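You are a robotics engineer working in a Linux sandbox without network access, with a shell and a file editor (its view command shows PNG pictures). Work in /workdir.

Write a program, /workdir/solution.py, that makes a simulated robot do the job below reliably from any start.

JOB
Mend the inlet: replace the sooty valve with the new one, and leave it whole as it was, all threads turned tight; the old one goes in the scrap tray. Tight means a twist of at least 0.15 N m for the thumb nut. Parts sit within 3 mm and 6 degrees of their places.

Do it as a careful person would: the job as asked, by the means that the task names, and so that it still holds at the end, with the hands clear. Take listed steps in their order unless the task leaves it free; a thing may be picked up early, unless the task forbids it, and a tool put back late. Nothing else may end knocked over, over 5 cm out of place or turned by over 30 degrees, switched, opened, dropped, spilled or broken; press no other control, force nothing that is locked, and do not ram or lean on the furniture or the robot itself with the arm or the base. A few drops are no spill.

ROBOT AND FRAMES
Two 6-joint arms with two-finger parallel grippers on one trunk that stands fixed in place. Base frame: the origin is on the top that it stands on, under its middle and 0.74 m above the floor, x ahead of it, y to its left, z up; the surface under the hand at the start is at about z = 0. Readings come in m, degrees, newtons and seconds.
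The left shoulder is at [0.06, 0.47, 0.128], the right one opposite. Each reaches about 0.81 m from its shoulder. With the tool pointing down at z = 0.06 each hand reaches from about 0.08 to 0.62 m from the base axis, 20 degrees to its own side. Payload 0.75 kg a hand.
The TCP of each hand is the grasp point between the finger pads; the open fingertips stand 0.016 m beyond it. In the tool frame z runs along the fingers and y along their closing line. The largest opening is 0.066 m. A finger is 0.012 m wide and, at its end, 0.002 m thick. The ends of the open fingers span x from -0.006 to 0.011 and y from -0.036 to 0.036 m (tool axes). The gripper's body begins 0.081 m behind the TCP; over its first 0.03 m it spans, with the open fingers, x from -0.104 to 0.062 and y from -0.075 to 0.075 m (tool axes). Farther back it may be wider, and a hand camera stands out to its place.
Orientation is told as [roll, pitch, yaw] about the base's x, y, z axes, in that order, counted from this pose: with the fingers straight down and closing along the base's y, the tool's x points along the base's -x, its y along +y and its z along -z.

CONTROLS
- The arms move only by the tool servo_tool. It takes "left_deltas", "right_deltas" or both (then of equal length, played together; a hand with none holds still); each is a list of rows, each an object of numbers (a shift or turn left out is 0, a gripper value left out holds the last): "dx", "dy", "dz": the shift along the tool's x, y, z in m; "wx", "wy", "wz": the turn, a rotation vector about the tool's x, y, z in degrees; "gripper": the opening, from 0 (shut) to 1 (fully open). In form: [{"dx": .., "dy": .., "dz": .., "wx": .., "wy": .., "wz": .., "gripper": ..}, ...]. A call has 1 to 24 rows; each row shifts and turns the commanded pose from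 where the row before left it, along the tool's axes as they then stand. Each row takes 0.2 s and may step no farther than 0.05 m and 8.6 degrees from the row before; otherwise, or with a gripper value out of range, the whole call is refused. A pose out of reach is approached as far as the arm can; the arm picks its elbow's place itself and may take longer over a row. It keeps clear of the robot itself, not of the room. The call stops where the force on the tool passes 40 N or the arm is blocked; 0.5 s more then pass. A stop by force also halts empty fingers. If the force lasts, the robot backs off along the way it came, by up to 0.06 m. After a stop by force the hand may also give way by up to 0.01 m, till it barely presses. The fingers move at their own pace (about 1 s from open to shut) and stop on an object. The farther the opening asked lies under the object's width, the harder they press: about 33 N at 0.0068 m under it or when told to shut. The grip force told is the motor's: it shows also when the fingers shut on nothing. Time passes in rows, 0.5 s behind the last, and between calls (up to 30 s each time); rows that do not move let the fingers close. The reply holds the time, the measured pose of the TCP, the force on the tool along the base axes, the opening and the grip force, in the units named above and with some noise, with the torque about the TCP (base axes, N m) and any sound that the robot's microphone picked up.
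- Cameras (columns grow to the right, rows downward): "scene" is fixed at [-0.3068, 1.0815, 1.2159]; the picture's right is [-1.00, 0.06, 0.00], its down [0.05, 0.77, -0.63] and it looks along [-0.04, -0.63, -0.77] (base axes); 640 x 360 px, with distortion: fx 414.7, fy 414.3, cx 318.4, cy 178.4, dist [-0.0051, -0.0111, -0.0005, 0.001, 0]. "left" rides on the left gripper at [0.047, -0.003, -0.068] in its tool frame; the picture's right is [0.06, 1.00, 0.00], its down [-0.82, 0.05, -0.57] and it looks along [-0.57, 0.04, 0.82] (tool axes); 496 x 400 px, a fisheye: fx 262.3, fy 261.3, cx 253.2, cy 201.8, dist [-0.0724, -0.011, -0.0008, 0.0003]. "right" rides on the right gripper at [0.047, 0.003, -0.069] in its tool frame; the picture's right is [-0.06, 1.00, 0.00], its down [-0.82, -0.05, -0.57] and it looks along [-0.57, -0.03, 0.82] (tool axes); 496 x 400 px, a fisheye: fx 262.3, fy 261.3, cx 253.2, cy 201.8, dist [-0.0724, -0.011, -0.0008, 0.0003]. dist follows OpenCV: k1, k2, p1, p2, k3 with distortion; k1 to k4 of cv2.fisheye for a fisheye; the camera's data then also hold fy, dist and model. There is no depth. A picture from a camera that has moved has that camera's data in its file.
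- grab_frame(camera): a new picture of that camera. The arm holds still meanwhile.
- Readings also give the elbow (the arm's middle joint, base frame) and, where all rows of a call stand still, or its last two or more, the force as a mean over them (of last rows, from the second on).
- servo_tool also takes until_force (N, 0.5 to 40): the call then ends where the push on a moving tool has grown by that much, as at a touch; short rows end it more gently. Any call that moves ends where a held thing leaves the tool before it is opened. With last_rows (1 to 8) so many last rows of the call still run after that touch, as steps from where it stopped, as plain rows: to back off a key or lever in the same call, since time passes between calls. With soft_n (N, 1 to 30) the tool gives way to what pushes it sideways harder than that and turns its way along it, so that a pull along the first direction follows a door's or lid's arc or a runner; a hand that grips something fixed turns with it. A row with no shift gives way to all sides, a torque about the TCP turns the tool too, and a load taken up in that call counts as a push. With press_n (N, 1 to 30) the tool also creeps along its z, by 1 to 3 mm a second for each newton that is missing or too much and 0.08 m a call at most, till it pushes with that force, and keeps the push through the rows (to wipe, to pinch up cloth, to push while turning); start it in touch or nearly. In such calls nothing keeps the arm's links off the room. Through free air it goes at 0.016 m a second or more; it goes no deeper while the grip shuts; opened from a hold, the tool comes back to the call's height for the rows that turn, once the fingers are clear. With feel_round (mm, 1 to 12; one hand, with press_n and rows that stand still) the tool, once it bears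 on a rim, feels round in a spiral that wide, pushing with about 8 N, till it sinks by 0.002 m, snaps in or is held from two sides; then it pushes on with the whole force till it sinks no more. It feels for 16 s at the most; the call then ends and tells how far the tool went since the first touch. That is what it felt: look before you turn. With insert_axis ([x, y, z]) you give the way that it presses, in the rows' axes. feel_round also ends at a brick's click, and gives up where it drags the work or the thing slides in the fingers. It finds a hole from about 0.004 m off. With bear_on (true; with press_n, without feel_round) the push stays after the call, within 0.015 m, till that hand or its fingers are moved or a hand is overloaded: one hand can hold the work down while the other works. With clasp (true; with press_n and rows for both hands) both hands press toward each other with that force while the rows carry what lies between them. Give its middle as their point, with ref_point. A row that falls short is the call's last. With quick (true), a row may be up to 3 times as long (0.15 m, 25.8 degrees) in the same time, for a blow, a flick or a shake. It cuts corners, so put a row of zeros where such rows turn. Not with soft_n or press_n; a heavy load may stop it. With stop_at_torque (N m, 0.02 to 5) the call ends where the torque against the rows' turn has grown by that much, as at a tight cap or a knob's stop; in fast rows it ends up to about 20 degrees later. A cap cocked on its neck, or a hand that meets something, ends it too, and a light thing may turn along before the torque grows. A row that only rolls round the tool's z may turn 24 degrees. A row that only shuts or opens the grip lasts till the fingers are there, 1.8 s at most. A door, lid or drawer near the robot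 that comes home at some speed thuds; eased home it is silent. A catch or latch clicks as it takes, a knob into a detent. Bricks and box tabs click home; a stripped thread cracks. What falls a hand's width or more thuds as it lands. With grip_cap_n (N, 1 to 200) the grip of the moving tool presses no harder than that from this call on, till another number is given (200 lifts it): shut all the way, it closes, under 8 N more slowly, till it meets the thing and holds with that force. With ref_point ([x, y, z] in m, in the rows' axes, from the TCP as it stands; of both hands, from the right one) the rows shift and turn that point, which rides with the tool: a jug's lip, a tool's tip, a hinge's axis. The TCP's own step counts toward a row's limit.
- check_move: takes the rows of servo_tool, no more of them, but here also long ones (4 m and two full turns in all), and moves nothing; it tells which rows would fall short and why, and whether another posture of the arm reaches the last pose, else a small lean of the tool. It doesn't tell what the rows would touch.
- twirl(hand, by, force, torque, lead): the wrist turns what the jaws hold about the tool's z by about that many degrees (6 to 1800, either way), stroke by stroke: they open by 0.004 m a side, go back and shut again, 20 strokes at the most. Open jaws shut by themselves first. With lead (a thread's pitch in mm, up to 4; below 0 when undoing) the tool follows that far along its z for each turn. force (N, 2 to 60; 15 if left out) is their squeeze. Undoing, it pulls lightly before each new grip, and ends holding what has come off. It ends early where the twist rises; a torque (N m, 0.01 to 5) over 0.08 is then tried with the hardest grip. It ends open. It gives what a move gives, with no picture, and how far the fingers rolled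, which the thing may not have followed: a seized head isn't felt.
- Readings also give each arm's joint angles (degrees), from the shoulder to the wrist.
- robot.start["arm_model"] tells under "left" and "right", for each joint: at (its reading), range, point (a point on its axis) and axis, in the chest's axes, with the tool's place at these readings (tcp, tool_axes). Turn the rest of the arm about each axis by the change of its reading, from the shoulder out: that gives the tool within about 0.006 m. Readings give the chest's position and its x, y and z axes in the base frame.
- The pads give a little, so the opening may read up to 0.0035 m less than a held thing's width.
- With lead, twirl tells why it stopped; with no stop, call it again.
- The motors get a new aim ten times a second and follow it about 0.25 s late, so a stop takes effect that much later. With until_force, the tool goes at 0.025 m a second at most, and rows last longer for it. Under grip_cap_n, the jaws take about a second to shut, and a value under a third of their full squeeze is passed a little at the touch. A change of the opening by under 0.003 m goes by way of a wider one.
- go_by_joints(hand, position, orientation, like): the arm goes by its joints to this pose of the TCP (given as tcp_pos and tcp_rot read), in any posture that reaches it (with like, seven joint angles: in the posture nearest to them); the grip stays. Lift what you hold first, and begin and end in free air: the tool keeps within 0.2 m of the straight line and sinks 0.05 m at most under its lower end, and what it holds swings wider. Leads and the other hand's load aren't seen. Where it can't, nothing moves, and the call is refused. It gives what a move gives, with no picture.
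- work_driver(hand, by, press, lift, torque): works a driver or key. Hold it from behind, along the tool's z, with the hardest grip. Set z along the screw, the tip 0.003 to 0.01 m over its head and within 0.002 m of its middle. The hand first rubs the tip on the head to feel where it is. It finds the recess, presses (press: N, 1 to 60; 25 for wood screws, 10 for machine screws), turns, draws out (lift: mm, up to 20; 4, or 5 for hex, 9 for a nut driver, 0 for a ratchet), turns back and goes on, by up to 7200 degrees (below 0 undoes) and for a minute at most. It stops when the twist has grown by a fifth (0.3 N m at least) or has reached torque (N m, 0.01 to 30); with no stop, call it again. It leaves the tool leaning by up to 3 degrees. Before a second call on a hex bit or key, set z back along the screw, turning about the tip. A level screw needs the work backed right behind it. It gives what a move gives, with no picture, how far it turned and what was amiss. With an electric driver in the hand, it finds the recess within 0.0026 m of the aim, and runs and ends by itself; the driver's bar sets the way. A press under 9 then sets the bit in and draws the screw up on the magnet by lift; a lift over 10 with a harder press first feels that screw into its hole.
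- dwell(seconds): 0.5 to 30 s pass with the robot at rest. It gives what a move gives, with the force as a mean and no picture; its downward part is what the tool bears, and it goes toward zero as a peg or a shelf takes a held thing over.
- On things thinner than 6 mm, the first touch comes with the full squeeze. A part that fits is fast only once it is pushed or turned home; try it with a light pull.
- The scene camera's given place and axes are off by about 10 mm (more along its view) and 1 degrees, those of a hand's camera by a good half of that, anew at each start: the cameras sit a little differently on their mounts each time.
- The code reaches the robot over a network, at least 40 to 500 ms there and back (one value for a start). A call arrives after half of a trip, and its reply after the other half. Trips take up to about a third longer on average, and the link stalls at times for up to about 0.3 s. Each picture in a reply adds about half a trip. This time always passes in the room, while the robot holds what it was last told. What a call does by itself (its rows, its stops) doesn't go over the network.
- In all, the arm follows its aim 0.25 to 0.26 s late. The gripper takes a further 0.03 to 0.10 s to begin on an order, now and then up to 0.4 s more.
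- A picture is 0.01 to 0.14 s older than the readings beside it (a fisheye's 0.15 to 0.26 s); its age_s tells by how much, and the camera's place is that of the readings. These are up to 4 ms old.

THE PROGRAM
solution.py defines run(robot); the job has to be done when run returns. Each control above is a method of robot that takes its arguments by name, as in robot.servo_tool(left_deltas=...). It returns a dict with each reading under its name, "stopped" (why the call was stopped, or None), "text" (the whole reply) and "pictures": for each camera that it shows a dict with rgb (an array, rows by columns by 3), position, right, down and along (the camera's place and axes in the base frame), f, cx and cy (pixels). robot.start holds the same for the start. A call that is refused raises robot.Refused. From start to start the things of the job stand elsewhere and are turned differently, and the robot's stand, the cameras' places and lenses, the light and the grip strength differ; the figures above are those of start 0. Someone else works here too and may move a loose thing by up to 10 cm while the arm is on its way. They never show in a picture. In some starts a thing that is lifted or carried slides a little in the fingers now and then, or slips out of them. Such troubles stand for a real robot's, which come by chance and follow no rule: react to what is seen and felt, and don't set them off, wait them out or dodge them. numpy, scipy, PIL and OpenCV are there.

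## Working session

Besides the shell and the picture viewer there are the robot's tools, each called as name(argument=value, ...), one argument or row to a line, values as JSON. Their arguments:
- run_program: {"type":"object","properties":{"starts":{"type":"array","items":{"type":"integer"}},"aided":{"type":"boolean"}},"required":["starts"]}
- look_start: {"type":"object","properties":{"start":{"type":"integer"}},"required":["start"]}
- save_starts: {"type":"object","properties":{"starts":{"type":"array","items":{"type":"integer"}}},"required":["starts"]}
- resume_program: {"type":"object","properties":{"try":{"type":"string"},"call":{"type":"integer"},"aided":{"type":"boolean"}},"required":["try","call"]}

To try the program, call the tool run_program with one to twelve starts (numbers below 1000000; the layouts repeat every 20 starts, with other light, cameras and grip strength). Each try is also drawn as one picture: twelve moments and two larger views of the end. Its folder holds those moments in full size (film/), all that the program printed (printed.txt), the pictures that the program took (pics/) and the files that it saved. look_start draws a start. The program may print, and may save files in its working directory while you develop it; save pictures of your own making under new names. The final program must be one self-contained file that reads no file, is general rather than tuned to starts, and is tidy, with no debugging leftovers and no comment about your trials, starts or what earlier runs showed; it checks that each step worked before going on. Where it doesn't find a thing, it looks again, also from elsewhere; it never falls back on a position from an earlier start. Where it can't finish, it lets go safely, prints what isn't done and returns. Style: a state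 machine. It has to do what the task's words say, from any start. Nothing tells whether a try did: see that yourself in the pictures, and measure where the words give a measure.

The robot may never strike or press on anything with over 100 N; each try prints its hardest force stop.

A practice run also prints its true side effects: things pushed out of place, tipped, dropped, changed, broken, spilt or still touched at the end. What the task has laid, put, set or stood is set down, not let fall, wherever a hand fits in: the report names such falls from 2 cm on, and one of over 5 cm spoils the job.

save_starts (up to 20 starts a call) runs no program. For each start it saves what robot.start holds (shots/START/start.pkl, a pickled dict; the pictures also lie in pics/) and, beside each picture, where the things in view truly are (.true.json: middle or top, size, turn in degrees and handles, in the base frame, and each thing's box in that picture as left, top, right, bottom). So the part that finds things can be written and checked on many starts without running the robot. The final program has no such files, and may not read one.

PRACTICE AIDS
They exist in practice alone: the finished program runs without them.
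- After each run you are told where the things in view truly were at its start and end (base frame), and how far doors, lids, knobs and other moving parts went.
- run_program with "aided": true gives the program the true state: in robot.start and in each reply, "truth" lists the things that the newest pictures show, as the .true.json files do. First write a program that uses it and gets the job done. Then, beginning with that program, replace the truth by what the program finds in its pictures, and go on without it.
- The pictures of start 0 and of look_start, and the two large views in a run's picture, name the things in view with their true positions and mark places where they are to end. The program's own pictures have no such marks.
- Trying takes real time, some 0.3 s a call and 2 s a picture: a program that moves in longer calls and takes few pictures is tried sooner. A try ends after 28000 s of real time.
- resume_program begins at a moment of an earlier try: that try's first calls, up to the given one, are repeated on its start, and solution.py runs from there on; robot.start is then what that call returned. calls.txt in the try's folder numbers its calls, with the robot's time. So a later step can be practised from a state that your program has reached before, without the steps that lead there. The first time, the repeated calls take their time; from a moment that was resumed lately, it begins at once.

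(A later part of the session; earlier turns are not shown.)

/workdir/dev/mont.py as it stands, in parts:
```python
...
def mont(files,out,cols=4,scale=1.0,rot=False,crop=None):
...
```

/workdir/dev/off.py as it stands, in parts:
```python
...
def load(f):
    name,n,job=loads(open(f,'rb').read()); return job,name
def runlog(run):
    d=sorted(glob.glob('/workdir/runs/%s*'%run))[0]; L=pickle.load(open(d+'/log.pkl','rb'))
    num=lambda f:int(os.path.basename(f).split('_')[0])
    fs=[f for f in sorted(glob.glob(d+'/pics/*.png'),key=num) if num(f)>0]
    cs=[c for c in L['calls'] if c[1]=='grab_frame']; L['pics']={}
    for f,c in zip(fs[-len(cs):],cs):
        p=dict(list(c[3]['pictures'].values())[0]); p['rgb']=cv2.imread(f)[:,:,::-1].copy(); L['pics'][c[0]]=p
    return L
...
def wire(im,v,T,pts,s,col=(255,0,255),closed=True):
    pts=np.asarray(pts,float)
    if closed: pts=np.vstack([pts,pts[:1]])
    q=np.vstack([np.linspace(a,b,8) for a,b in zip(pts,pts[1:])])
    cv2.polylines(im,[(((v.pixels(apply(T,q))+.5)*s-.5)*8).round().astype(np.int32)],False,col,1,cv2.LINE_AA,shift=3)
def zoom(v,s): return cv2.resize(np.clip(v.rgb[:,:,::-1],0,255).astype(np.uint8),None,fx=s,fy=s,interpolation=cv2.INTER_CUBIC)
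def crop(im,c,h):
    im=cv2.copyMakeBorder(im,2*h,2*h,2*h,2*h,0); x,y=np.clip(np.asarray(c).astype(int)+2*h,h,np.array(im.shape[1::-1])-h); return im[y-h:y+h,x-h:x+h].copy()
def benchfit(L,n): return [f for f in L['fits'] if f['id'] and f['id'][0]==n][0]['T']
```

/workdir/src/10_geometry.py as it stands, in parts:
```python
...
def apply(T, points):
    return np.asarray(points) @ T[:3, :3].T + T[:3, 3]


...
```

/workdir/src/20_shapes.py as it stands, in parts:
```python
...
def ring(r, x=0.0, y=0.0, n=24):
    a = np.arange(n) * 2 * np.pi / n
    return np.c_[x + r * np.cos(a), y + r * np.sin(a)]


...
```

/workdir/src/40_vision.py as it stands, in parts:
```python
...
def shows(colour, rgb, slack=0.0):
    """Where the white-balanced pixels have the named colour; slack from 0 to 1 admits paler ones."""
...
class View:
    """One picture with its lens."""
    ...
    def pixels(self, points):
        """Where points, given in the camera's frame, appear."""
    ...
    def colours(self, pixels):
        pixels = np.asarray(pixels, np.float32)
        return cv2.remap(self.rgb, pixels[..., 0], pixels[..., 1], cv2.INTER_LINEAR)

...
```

```bash
cd /workdir; grep -v "  fit" runs/013_start0/notes.txt | awk '/== start_nut/{c++} c>=2' | cut -c1-140 | head -48
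```

```text
352 == start_nut
352 plan thumb nut right g2 [71. -159. 12.] to [0. -37. 117.] cpu 0.7
354 look r 7/26 corr [0. 0. 0. 0. 0. 0.] slid [0. 0. 0.] at [72 -157 85]
354 fit thumb nut 42/43 moved [0.4 -0.4 0.2 -0.2 -0.2 1.3] tilt 0
358 close 0.0205 0.022
361 look r 3/19 corr [0. 0. 0. 0. 0. 0.] slid [0. 0. 0.] at [70 -160 66]
361 fit thumb nut 50/57 moved [-0.3 -0.2 -1.4 0.2 0.1 0.1] tilt 0
361 hold 0.0205 [0.1 0.1 0.9 -0.2 -0.1 -0.1]
364 look r 146/227 corr [0.7 -0.2 0.3 0.1 0.1 0.] slid [-0.4 0.2 -0.2] at [1 -38 170]
364 fit thumb nut 48/56 moved [0.2 0.1 0.2 -0.2 -0.5 0.2] tilt 1
364 hold 0.0205 [0.2 -0.1 0.7 -0.6 0.2 -0.4]
366 look r 152/227 corr [0. 0.1 0.1 0.1 0.1 -0.1] slid [-0.2 0.1 -0.1] at [0 -37 162]
366 fit thumb nut 45/55 moved [-0.1 -0.1 -0.5 0.3 -0.5 0.1] tilt 1
366 hold 0.0205 [-0.3 -0.1 1.2 -0.6 0.8 -0.5]
370 over [-0.1 -0.1 2.2 0. 0. -0.2]
372 look r 146/224 corr [0. 0. -0.1 0. 0.1 0.] slid [-0.2 0.1 0.] at [0 -36 159]
372 fit thumb nut 43/55 moved [-0.7 -0.7 0.4 -1.5 2.1 0.2] tilt 2
372 hold 0.0201 [0.2 0. 0.8 -0.9 -1.7 -0.6]
372 seen [0.2 0.4 0.1 -1. 1.8 0.2]
374 look r 147/225 corr [0. 0. 0. 0.1 0. -0.1] slid [-0.1 0.1 0.] at [-2 -36 162]
374 fit thumb nut 41/53 moved [0.1 -0.1 0.1 -0.2 -0.1 0.1] tilt 0
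374 hold 0.0201 [0.2 0. 0.7 -1.1 -1.8 -0.8]
376 over [-0.2 0.1 2.3 0. -0.1 -0.1]
378 look r 140/211 corr [-0.2 0. 0.1 0. 0. -0.1] slid [0.2 0.1 -0.1] at [-1 -37 159]
378 fit thumb nut 41/51 moved [-1.2 -0.6 0. -1.3 2.3 0.1] tilt 2
378 hold 0.0201 [0.3 -0.1 0.7 -1.1 -4.5 -0.8]
378 seen [-0.4 0.2 0.1 -0.8 2. 0.4]
380 look r 124/186 corr [-0.3 0. -0.1 0. 0. -0.1] slid [0. 0. -0.1] at [-1 -37 161]
380 fit thumb nut 39/51 moved [0. -0.2 0.3 -0.5 0.3 0.] tilt 0
380 hold 0.0201 [0.5 0. 0.4 -1.4 -4.9 -0.8]
384 over [1.2 -0.1 2.2 0. 0. -0.3]
386 look r 135/182 corr [0. 0. -0.2 0. 0. 0.] slid [-0.1 0. 0.] at [2 -36 158]
386 fit thumb nut 37/51 moved [-1.3 -0.7 0. -1.9 2.8 0.1] tilt 3
386 hold 0.0201 [0.8 -0.2 0.5 -1.6 -8.3 -0.9]
386 seen [1.9 1.2 0. -1.2 2.4 0.2]
388 look r 129/176 corr [0.3 0.2 -0.1 0. -0.1 0.1] slid [0.2 -0.1 0.1] at [-1 -38 162]
388 fit thumb nut 36/54 moved [-1. -0.8 -0.3 -1.2 1.7 0.3] tilt 2
388 fit thumb nut 30/46 moved [-5.4 -2.3 3. -1.6 5.3 0.1] tilt 5
388 fit thumb nut 0/36 moved [0. 0. 0. 0. 0. 0.] tilt 0
388 fit thumb nut 36/57 moved [-0.3 0.3 -6. -0.4 1.6 0.3] tilt 2
388 fit thumb nut 3/54 moved [-1.1 -0.1 1.3 -0.2 0. 0.1] tilt 0
388 fit thumb nut 29/48 moved [1.1 1.2 -0.4 -1.6 4.9 0.2] tilt 5
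388 fit thumb nut 32/53 moved [2.4 1.9 -1.8 4.2 -6.3 -0.4] tilt 6
388 fit thumb nut 24/41 moved [0.8 0.7 2.3 4.3 -6.4 -0.2] tilt 6
388 fit thumb nut 1/39 moved [0. -0.1 0.3 0.1 0. 0.] tilt 14
388 fit thumb nut 27/54 moved [-1.9 -0.7 -3.3 -1.4 3.7 0.2] tilt 18
388 fit thumb nut 4/51 moved [0. 0.3 -1.1 -0.2 0.1 0.] tilt 14
388 fit thumb nut 23/46 moved [1.7 1. -0.5 -0.5 2. -0.1] tilt 16
```

```bash
cd /workdir && awk '/== inspect/{c++} c>=1' runs/013_start2/notes.txt | cut -c1-120 | head -24; grep -E "==|TROUBLE|found|plan" runs/013_start2/notes.txt | cut -c1-125 | sed -n '1,8p;14,24p;32,70p'
```

```text
506 == inspect
509 look r 92/111 corr [-0.1 -0.7 -0.2 -0.2 0. 0.1] slid [0.2 0.2 0.1] at [-50 -177 203]
509 fit scrap tray 88/100 moved [1.9 1.8 -1. -0.7 1.1 -0.6] tilt 3
509 fit sooty valve 18/59 moved [0.7 -0.4 1. -0.9 -0.2 -0.1] tilt 1
509 fit sooty valve 4/23 moved [-5.2 -1.1 1.9 0.3 -0.4 2.] tilt 25
509 fit sooty valve 6/26 moved [-7.3 -0.8 2.5 -1.3 -1. 2.8] tilt 52
509 fit sooty valve 7/23 moved [-0.4 -7.1 7.3 0.4 -1.3 -1.1] tilt 24
509 fit sooty valve 5/27 moved [-5.8 0. 2.6 -1.8 -0.7 3.7] tilt 144
509 fit sooty valve 6/28 moved [-2.9 -0.5 1.9 -1.9 0.1 2.6] tilt 108
509 fit sooty valve 7/25 moved [-0.7 -7.2 7.5 0.5 -1.2 0.2] tilt 50
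509 TROUBLE the sooty valve is not seen in the tray
509 == recover
513 == survey
515 look r 196/235 corr [0.4 0.9 0.1 0.2 -0.1 -0.1] slid [0.1 0.1 0.] at [12 -60 232]
517 look r 199/251 corr [0.1 0. 0.2 -0.1 0.1 0.1] slid [-0.1 -0.1 0.] at [1 -58 200]
520 look l 171/217 corr [-0.2 0.2 0.3 0. 0. -0.2] slid [-0.3 0. 0.1] at [11 58 240]
522 look l 186/215 corr [0.2 0. 0. 0.2 0. 0.3] slid [-0.1 0.3 0.] at [0 59 196]
522 == search
526 look r 109/131 corr [0.1 -2.4 0.9 -0.2 0. 0.] slid [0.3 0.3 0.1] at [7 -273 231]
526 fit sooty valve 7/24 moved [0.1 -0.6 4.5 6.3 2. -2.5] tilt 41
526 fit sooty valve 8/23 moved [-2.4 -0.8 0.8 -2.4 -3.5 -0.4] tilt 32
526 fit sooty valve 7/24 moved [-2.2 -0.5 0.8 1.5 -3.5 3.5] tilt 35
526 fit sooty valve 2/10 moved [2.9 -0.3 -2.5 -1.1 2.1 0.5] tilt 112
526 fit sooty valve 3/6 moved [-1.9 0.3 3.1 -0.5 -3.7 -1.5] tilt 81
0 == find_bench
0 == survey
10 == search
14 found scrap tray True [-51.8 -173.7 4.3 -1.4 -0.2 0.1]
14 == search
18 found new valve False [-30. 170. 0. 0. 0. 0.]
18 == search
21 found new valve True [-139.7 200.5 17.3 13.1 -71.9 20.7]
140 plan manifold left g52 [-0. 1. 111.] to [84. 330. 0.] cpu 0.2
162 == scrap_old
162 plan sooty valve right g61 [-0. 1. 104.] to [-52. -173. 34.] cpu 2.9
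186 == fit_valve
186 plan new valve left g52 [-140. 201. 17.] right g61 [-97. -118. 129.] to [-0. 1. 104.] cpu 6.2
198 TROUBLE the right arm finds no clear way
198 == recover
213 == survey
222 == fit_valve
222 plan new valve left g52 [-79. 326. 21.] right g61 [-97. -118. 129.] to [-0. 1. 104.] cpu 5.4
303 == fit_manifold
444 == tighten
444 plan thumb nut right g7 [0. -38. 123.] to [0. -38. 123.] cpu 0.3
506 == inspect
509 TROUBLE the sooty valve is not seen in the tray
509 == recover
513 == survey
522 == search
526 found sooty valve False [-50.1 -174.6 40.2 -0.4 -0.3 0.7]
526 == search
526 == search
529 found sooty valve False [-50.1 -174.6 40.2 -0.4 -0.3 0.7]
529 == search
531 TROUBLE the right arm finds no clear way
531 == recover
533 == survey
542 == search
542 == search
545 found sooty valve False [-50.1 -174.6 40.2 -0.4 -0.3 0.7]
545 == search
545 == search
548 found sooty valve False [-50.1 -174.6 40.2 -0.4 -0.3 0.7]
548 == search
548 == search
552 found sooty valve False [-50.1 -174.6 40.2 -0.4 -0.3 0.7]
552 == search
554 found sooty valve False [-50.1 -174.6 40.2 -0.4 -0.3 0.7]
554 == search
557 found sooty valve True [-291.5 -408.9 20.9 32.2 -24. 81.4]
557 == scrap_old
557 plan sooty valve right g36 [-291. -409. 21.] to [-49. -175. 27.] cpu 1.0
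559 TROUBLE the sooty valve is not where it was
559 == recover
564 == survey
573 == search
577 found sooty valve False [-291.5 -408.9 20.9 32.2 -24. 81.4]
577 == search
579 found sooty valve False [-291.5 -408.9 20.9 32.2 -24. 81.4]
579 == search
579 TROUBLE the right arm finds no clear way
```

```bash
cd /workdir && grep -v "  fit\|look" runs/013_start0/notes.txt | awk '$1>=388 && $1<450' | cut -c1-110 | head -32; python3 dev/show.py 013_start0 366 372 378 386 -c 4 -s 2.6 -m 1 -k 190 110 330 270 -o tmp/a.png; python3 - <<'E'
import sys; sys.path.insert(0,'/workdir/dev')
from off import *
L=runlog('013_start0')
for n,name,k,c in L['calls']:
    if 364<=n<=420 and name=='grab_frame':
        t=[x for x in c.get('truth',[]) if x['name']=='thumb nut' and x['centre'][1]<-.09]
        m=[x for x in c.get('truth',[]) if x['name'] in('inlet manifold','inlet housing')]
        print(n,[(x['centre'],x['tilt']) for x in t],[(x['centre'],x['yaw']) for x in m])
E
```

```text
388 fit thumb nut 36/54 moved [-1. -0.8 -0.3 -1.2 1.7 0.3] tilt 2
388 fit thumb nut 30/46 moved [-5.4 -2.3 3. -1.6 5.3 0.1] tilt 5
388 fit thumb nut 0/36 moved [0. 0. 0. 0. 0. 0.] tilt 0
388 fit thumb nut 36/57 moved [-0.3 0.3 -6. -0.4 1.6 0.3] tilt 2
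388 fit thumb nut 3/54 moved [-1.1 -0.1 1.3 -0.2 0. 0.1] tilt 0
388 fit thumb nut 29/48 moved [1.1 1.2 -0.4 -1.6 4.9 0.2] tilt 5
388 fit thumb nut 32/53 moved [2.4 1.9 -1.8 4.2 -6.3 -0.4] tilt 6
388 fit thumb nut 24/41 moved [0.8 0.7 2.3 4.3 -6.4 -0.2] tilt 6
388 fit thumb nut 1/39 moved [0. -0.1 0.3 0.1 0. 0.] tilt 14
388 fit thumb nut 27/54 moved [-1.9 -0.7 -3.3 -1.4 3.7 0.2] tilt 18
388 fit thumb nut 4/51 moved [0. 0.3 -1.1 -0.2 0.1 0.] tilt 14
388 fit thumb nut 23/46 moved [1.7 1. -0.5 -0.5 2. -0.1] tilt 16
388 fit thumb nut 32/51 moved [-6.1 -3.4 -1.3 -6.4 11.6 0.5] tilt 1
388 fit thumb nut 27/43 moved [-7.2 -4.1 3.9 -6.2 11.4 0.4] tilt 1
388 fit thumb nut 0/41 moved [0. 0. 0. 0. 0. 0.] tilt 14
388 fit thumb nut 10/66 moved [-0.3 0.3 0.9 1. -0.8 0.] tilt 15
388 fit thumb nut 4/55 moved [-1.2 -0.5 1.7 0.2 -0.5 0.] tilt 15
388 fit thumb nut 10/47 moved [1.9 1.2 -2.3 -0.2 0.5 0.] tilt 14
388 fit thumb nut 18/51 moved [-1.6 -0.8 -2.2 0.9 -1.3 0.2] tilt 28
388 fit thumb nut 5/44 moved [-1.6 -1.1 0.5 0.7 -1.2 -0.1] tilt 28
388 fit thumb nut 3/39 moved [0.4 -0.2 1. 0.3 -0.3 -0.2] tilt 29
388 fit thumb nut 26/54 moved [-2.3 -1.2 -2.9 -1. 1.9 -0.1] tilt 32
388 fit thumb nut 2/52 moved [-0.1 0.1 -0.3 0. 0. 0.] tilt 30
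388 fit thumb nut 23/46 moved [-1.6 -1.2 0.9 -2.8 5.2 0.1] tilt 36
388 fit thumb nut 7/57 moved [-1.7 -1. 0.1 -2. 3.5 -0.1] tilt 26
388 fit thumb nut 8/47 moved [-0.9 -0.8 -0.6 -0.9 1.7 0.1] tilt 28
388 fit thumb nut 1/44 moved [2. 1.2 -1.3 0.5 -0.9 0.] tilt 31
388 fit thumb nut 15/67 moved [0.5 0.3 -2.9 -0.4 0.6 0.] tilt 29
388 fit thumb nut 9/59 moved [-3.2 -1.9 1.7 -0.8 1.5 0.1] tilt 28
388 fit thumb nut 10/51 moved [1. 1.2 -1.3 0.4 -0.4 0.1] tilt 31
388 fit thumb nut 16/54 moved [0.5 0.4 -1.9 2.1 -3.7 0.] tilt 46
388 fit thumb nut 9/41 moved [-2.2 -1.8 0.5 0.3 -0.3 -0.2] tilt 49
364 [([0.26, -0.118, 0.156], 1)] [([0.246, -0.079, 0.13], -90.0), ([0.26, -0.08, 0.07], -90.0)]
366 [([0.26, -0.117, 0.148], 0)] [([0.246, -0.079, 0.13], -90.0), ([0.26, -0.08, 0.07], -90.0)]
372 [([0.26, -0.116, 0.145], 3)] [([0.246, -0.079, 0.13], -90.0), ([0.26, -0.08, 0.07], -90.0)]
374 [([0.258, -0.116, 0.148], 1)] [([0.246, -0.079, 0.13], -90.0), ([0.26, -0.08, 0.07], -90.0)]
378 [([0.259, -0.116, 0.145], 3)] [([0.246, -0.079, 0.13], -90.0), ([0.26, -0.08, 0.07], -90.0)]
380 [([0.259, -0.117, 0.147], 0)] [([0.246, -0.079, 0.13], -90.0), ([0.26, -0.08, 0.07], -90.0)]
386 [([0.262, -0.115, 0.145], 3)] [([0.246, -0.079, 0.13], -90.0), ([0.26, -0.08, 0.07], -90.0)]
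388 [([0.26, -0.117, 0.148], 0)] [([0.246, -0.079, 0.13], -90.0), ([0.26, -0.08, 0.07], -90.0)]
396 [([0.261, -0.115, 0.145], 2)] [([0.246, -0.079, 0.13], -90.0), ([0.26, -0.08, 0.07], -90.0)]
401 [([0.275, -0.097, 0.126], 80)] [([0.246, -0.079, 0.13], -90.0), ([0.26, -0.08, 0.07], -90.0)]
406 [([0.275, -0.097, 0.126], 80)] [([0.246, -0.079, 0.13], -90.0), ([0.26, -0.08, 0.07], -90.0)]
413 [([0.275, -0.097, 0.126], 80)] [([0.246, -0.079, 0.13], -90.0), ([0.26, -0.08, 0.07], -90.0)]
415 [([0.275, -0.097, 0.126], 80)] [([0.246, -0.079, 0.13], -90.0), ([0.26, -0.08, 0.07], -90.0)]
418 [([0.275, -0.097, 0.126], 80)] [([0.246, -0.079, 0.13], -90.0), ([0.26, -0.08, 0.07], -90.0)]
420 [([0.275, -0.097, 0.126], 80)] [([0.246, -0.079, 0.13], -90.0), ([0.26, -0.08, 0.07], -90.0)]
```

View /workdir/tmp/a.png

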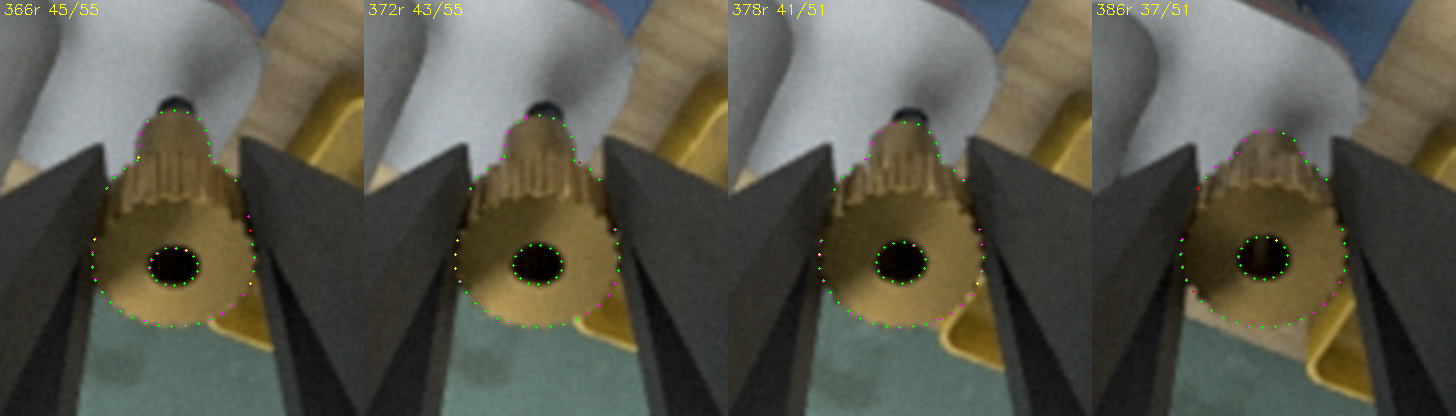

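```bash
cd /workdir && python3 - <<'E'
import sys; sys.path.insert(0,'/workdir/dev')
from off import *
import re
ims=[]
for r in ('013_start0','013_start1','013_start3','013_start4','013_start5'):
    L=runlog(r); notes=L['notes']
    firsts=[]
    for i,t in enumerate(notes):
        if '== start_nut' in t:
            looks=[int(x.split()[0]) for x in notes[i:i+60] if ' look ' in x]
            firsts.append(looks[2])
            print(r,[x.split(' ',1)[1][:24] for x in notes[i:i+70] if ' seen ' in x or ' true ' in x][:6])
    for n in firsts:
        v=View(L['pics'][n]); T=benchfit(L,n); v.rgb*=1.3
        y=min((-.038,.038),key=lambda y:np.linalg.norm(v.pixels(apply(T,(0,y,.127)))-(250,150)))
        s=8; im=zoom(v,s)
        for z in (.127,.117): wire(im,v,T,np.c_[ring(.003,0,y),np.full(24,z)],s,(255,255,0))
        ims.append(crop(im,(v.pixels(apply(T,(0,y,.123)))+.5)*s,140))
mont(ims,'tmp/m.png',5)
E
```

```text
013_start0 ['seen [0.4 -0.5 -5.6 0.9 ', 'true False 0.00443999746']
013_start0 ['seen [0.2 0.4 0.1 -1. 1.', 'seen [-0.4 0.2 0.1 -0.8 ', 'seen [1.9 1.2 0. -1.2 2.']
013_start1 []
013_start1 []
013_start3 ['seen [-0.6 0. -4.7 -1.1 ', 'true True 0.005263294295']
013_start3 []
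013_start4 ['seen [-0.6 0.5 -4.5 -0.4', 'true False 0.00546092058']
013_start4 []
013_start5 ['seen [1.5 1.3 -3.9 2.2 -', 'true True 0.006127032857']Traceback (most recent call last):
  File "<stdin>", line 11, in <module>
IndexError: list index out of range
```

View /workdir/tmp/m.png

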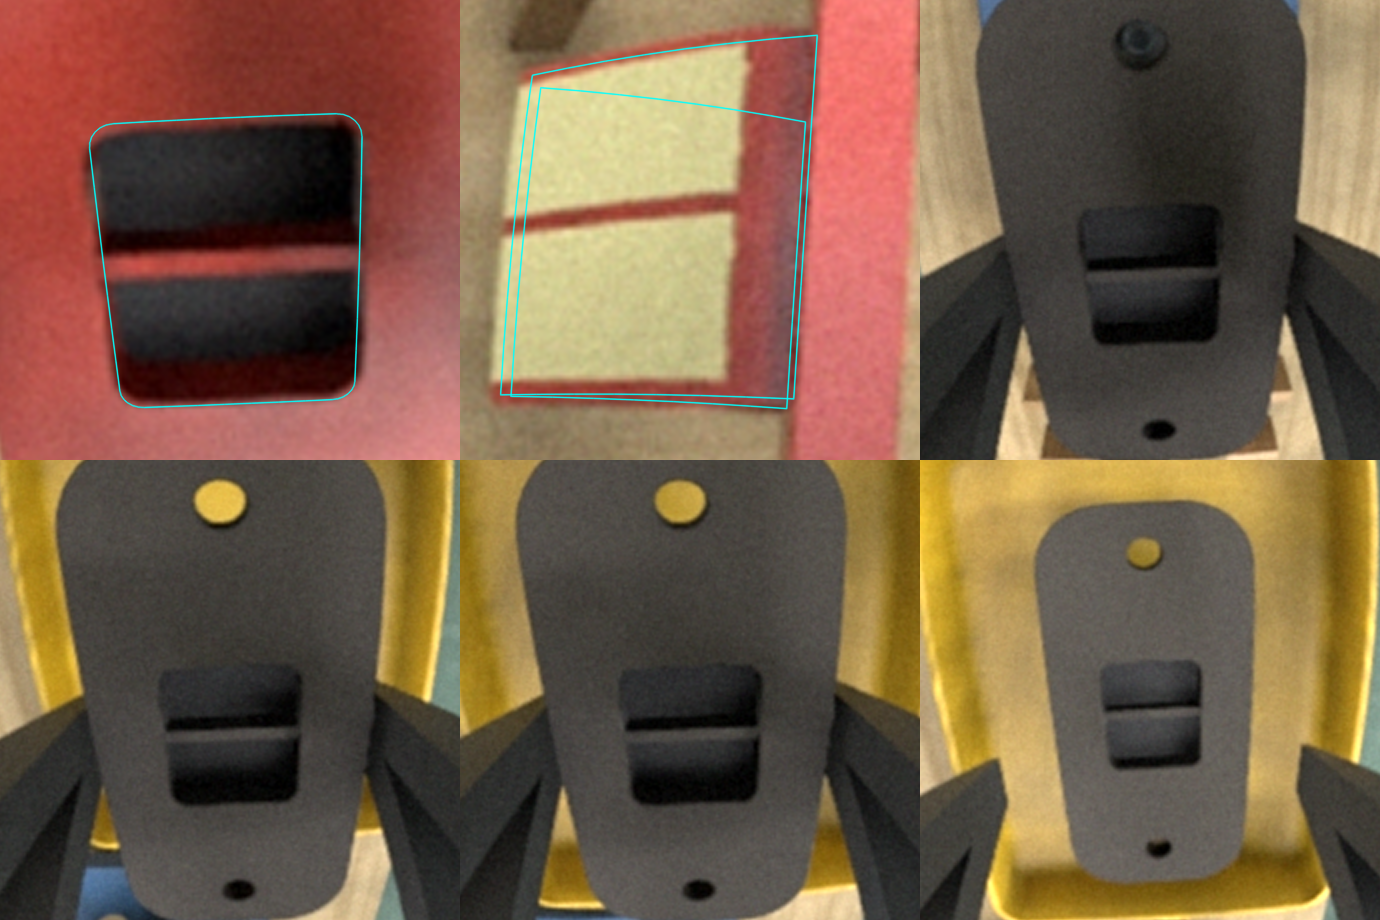

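```bash
cd /workdir && cat > dev/t13.py <<'E'
from off import *
ims=[]
for r in sys.argv[1:]:
    L=runlog(r); notes=[x for x in L['notes'] if '  fit' not in x and ' fit ' not in x]
    firsts=[]
    for i,t in enumerate(notes):
        if '== start_nut' in t:
            seg=notes[i+1:]; seg=seg[:next((k for k,x in enumerate(seg) if '==' in x),len(seg))]
            o=next((k for k,x in enumerate(seg) if ' over ' in x),None)
            if o is None: continue
            looks=[int(x.split()[0]) for x in seg[:o] if ' look ' in x]
            firsts.append(looks[-2])
            print(r,[x.split(' ',1)[1][5:22] for x in seg if ' seen ' in x or ' true ' in x])
    for n in firsts:
        v=View(L['pics'][n]); T=benchfit(L,n); v.rgb*=1.3
        y=min((-.038,.038),key=lambda y:np.linalg.norm(v.pixels(apply(T,(0,y,.127)))-(250,150)))
        s=8; im=zoom(v,s)
        for z in (.127,.117): wire(im,v,T,np.c_[ring(.003,0,y),np.full(24,z)],s,(255,255,0))
        ims.append(crop(im,(v.pixels(apply(T,(0,y,.123)))+.5)*s,140))
mont(ims,'tmp/m.png',5)
E
python3 dev/t13.py 013_start0 013_start1 013_start3 013_start4 013_start5
```

```text
013_start0 ['[0.4 -0.5 -5.6 0.', 'False 0.004439997']
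013_start0 ['[0.2 0.4 0.1 -1. ', '[-0.4 0.2 0.1 -0.', '[1.9 1.2 0. -1.2 ', '[-6.5 -2. -2.2 -6', 'False 0.007783017']
013_start1 ['[0.6 0.8 -1.1 7.1', '[0.7 1.6 -3.8 6.2', 'False 0.006205249']
013_start1 ['[0.3 0.3 -4.7 0.1', 'True 0.0052934606']
013_start3 ['[-0.6 0. -4.7 -1.', 'True 0.0052632942']
013_start3 ['[0.2 -0.8 -3.7 -0', 'True 0.0062564977']
013_start4 ['[-0.6 0.5 -4.5 -0', 'False 0.005460920']
013_start4 ['[-1.1 -0.9 -5.5 -', 'True 0.0044873509']
013_start5 ['[1.5 1.3 -3.9 2.2', 'True 0.0061270328']
013_start5 ['[-0.1 -0.1 -5. -0', 'False 0.005023926']
```

View /workdir/tmp/m.png

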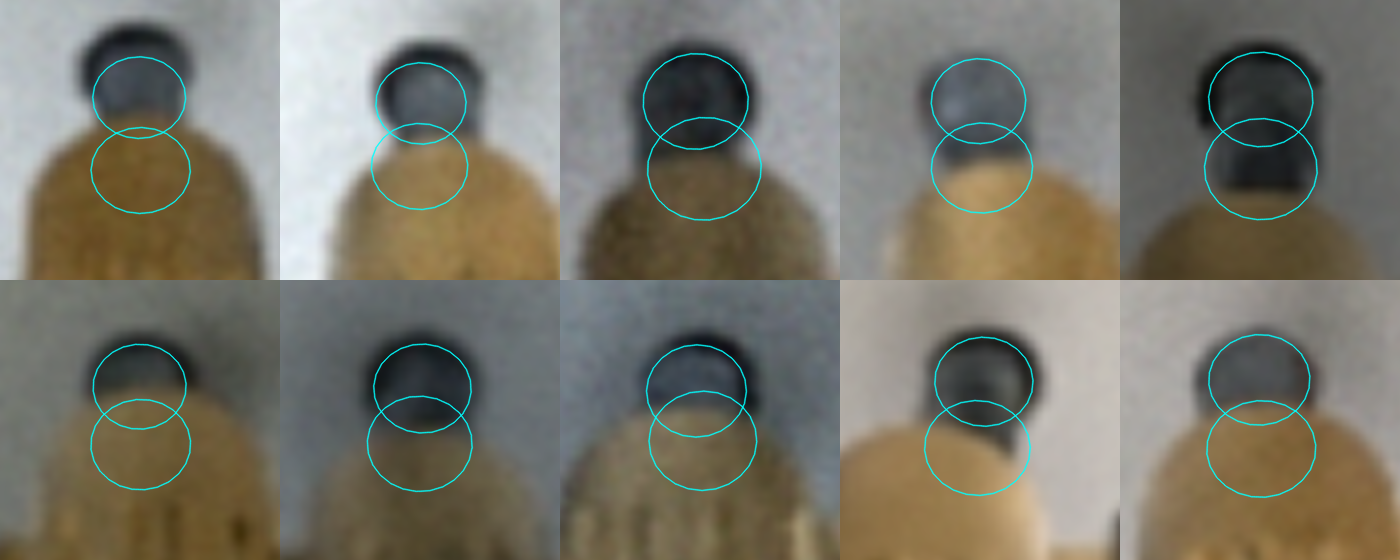

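```bash
cd /workdir && python3 - <<'E'
import sys; sys.path.insert(0,'/workdir/dev')
from off import *
L=runlog('013_start2')
job,_=load('runs/013_start2/state_506.pkl')
print([a.gains for a in job.arms])
ims=[]
for n in (509,526,557):
    v=View(L['pics'][n],job.arms[1].gains); im=zoom(v,1)
    m=shows('dark',cv2.GaussianBlur(v.rgb,(0,0),.8)); o=im.copy(); o[m]=(255,0,255)
    ims.append(np.vstack([im,o]))
    if n==509:
        f=[f for f in L['fits'] if f['id'] and f['id'][0]==n][2]
        print(v.colours(v.pixels(apply(f['T'],[[(.012,.025,.007),(-.012,.025,.007),(0,-.025,.007)]]))))
mont(ims,'tmp/m.png',3)
for n,name,k,c in L['calls']:
    if n>560 and c.get('stopped'): print(n,c['right_tcp_pos'],c['right_tcp_rot'],c['right_joint angles'],c['right_force'])
E
grep -E "TROUBLE|found|plan|look" runs/013_start2/notes.txt | awk '$1>=573 && $1<640' | cut -c1-110 | grep -v "look l"
```

```text
[array([0.9584, 0.9868, 1.0602], dtype=float32), array([1.0054, 0.9935, 1.0012], dtype=float32)]
[[[82.7876 76.596  74.5338]
  [81.3601 77.3304 75.0999]
  [78.2948 74.2617 72.9635]]]
608 [0.2749, -0.6189, 0.1319] [-3.3, 1.3, -11.0] [-32.0, -15.1, 0.0, 125.0, -3.8, 70.2, -19.8] [0.9, 1.2, 0.1]
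623 [0.2269, -0.5817, 0.2625] [1.8, -2.3, -92.6] [-32.8, -31.3, 0.0, 112.3, -1.0, 96.3, 59.6] [-1.8, 3.9, 0.7]
648 [0.3871, -0.6155, 0.1435] [-0.5, -1.4, -29.6] [-23.6, 1.0, 0.0, 105.2, -0.6, 72.4, 6.1] [1.4, -0.9, 1.1]
577 look r 0/0 corr [0. 0. 0. 0. 0. 0.] slid [0. 0. 0.] at [-268 -409 230]
577 found sooty valve False [-291.5 -408.9 20.9 32.2 -24. 81.4]
579 look r 0/0 corr [0. 0. 0. 0. 0. 0.] slid [0. 0. 0.] at [-194 -432 171]
579 found sooty valve False [-291.5 -408.9 20.9 32.2 -24. 81.4]
579 TROUBLE the right arm finds no clear way
582 TROUBLE the right arm finds no clear way
585 TROUBLE the right arm finds no clear way
588 TROUBLE the right arm finds no clear way
595 look r 200/233 corr [0.4 -0.7 0.4 0.1 0. -0.2] slid [0. 0. 0.] at [11 -60 232]
597 look r 195/251 corr [0.1 0.3 0.3 0. 0. 0.] slid [0. 0. 0.] at [1 -58 200]
606 look r 0/0 corr [0. 0. 0. 0. 0. 0.] slid [0. 0. 0.] at [-412 -348 137]
606 found sooty valve False [-291.5 -408.9 20.9 32.2 -24. 81.4]
608 TROUBLE the right arm was stopped: stopped in row 16 (right hand): the force on the tool passed its limit 
614 look r 196/231 corr [-0.3 0.1 -0.6 0. -0.1 -0.1] slid [0. 0. 0.] at [12 -60 233]
616 look r 200/251 corr [0.3 0.3 0.4 0. 0. 0.1] slid [0. 0. 0.] at [2 -57 200]
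623 TROUBLE the right arm was stopped: stopped in row 22 (right hand): the force on the tool passed its limit 
629 look r 203/242 corr [-0.2 -0.2 -0.5 0. 0. -0.1] slid [0. 0. 0.] at [13 -61 230]
631 look r 205/250 corr [0.1 -0.1 0.4 -0.1 0. 0.1] slid [0. 0. 0.] at [2 -58 198]
```

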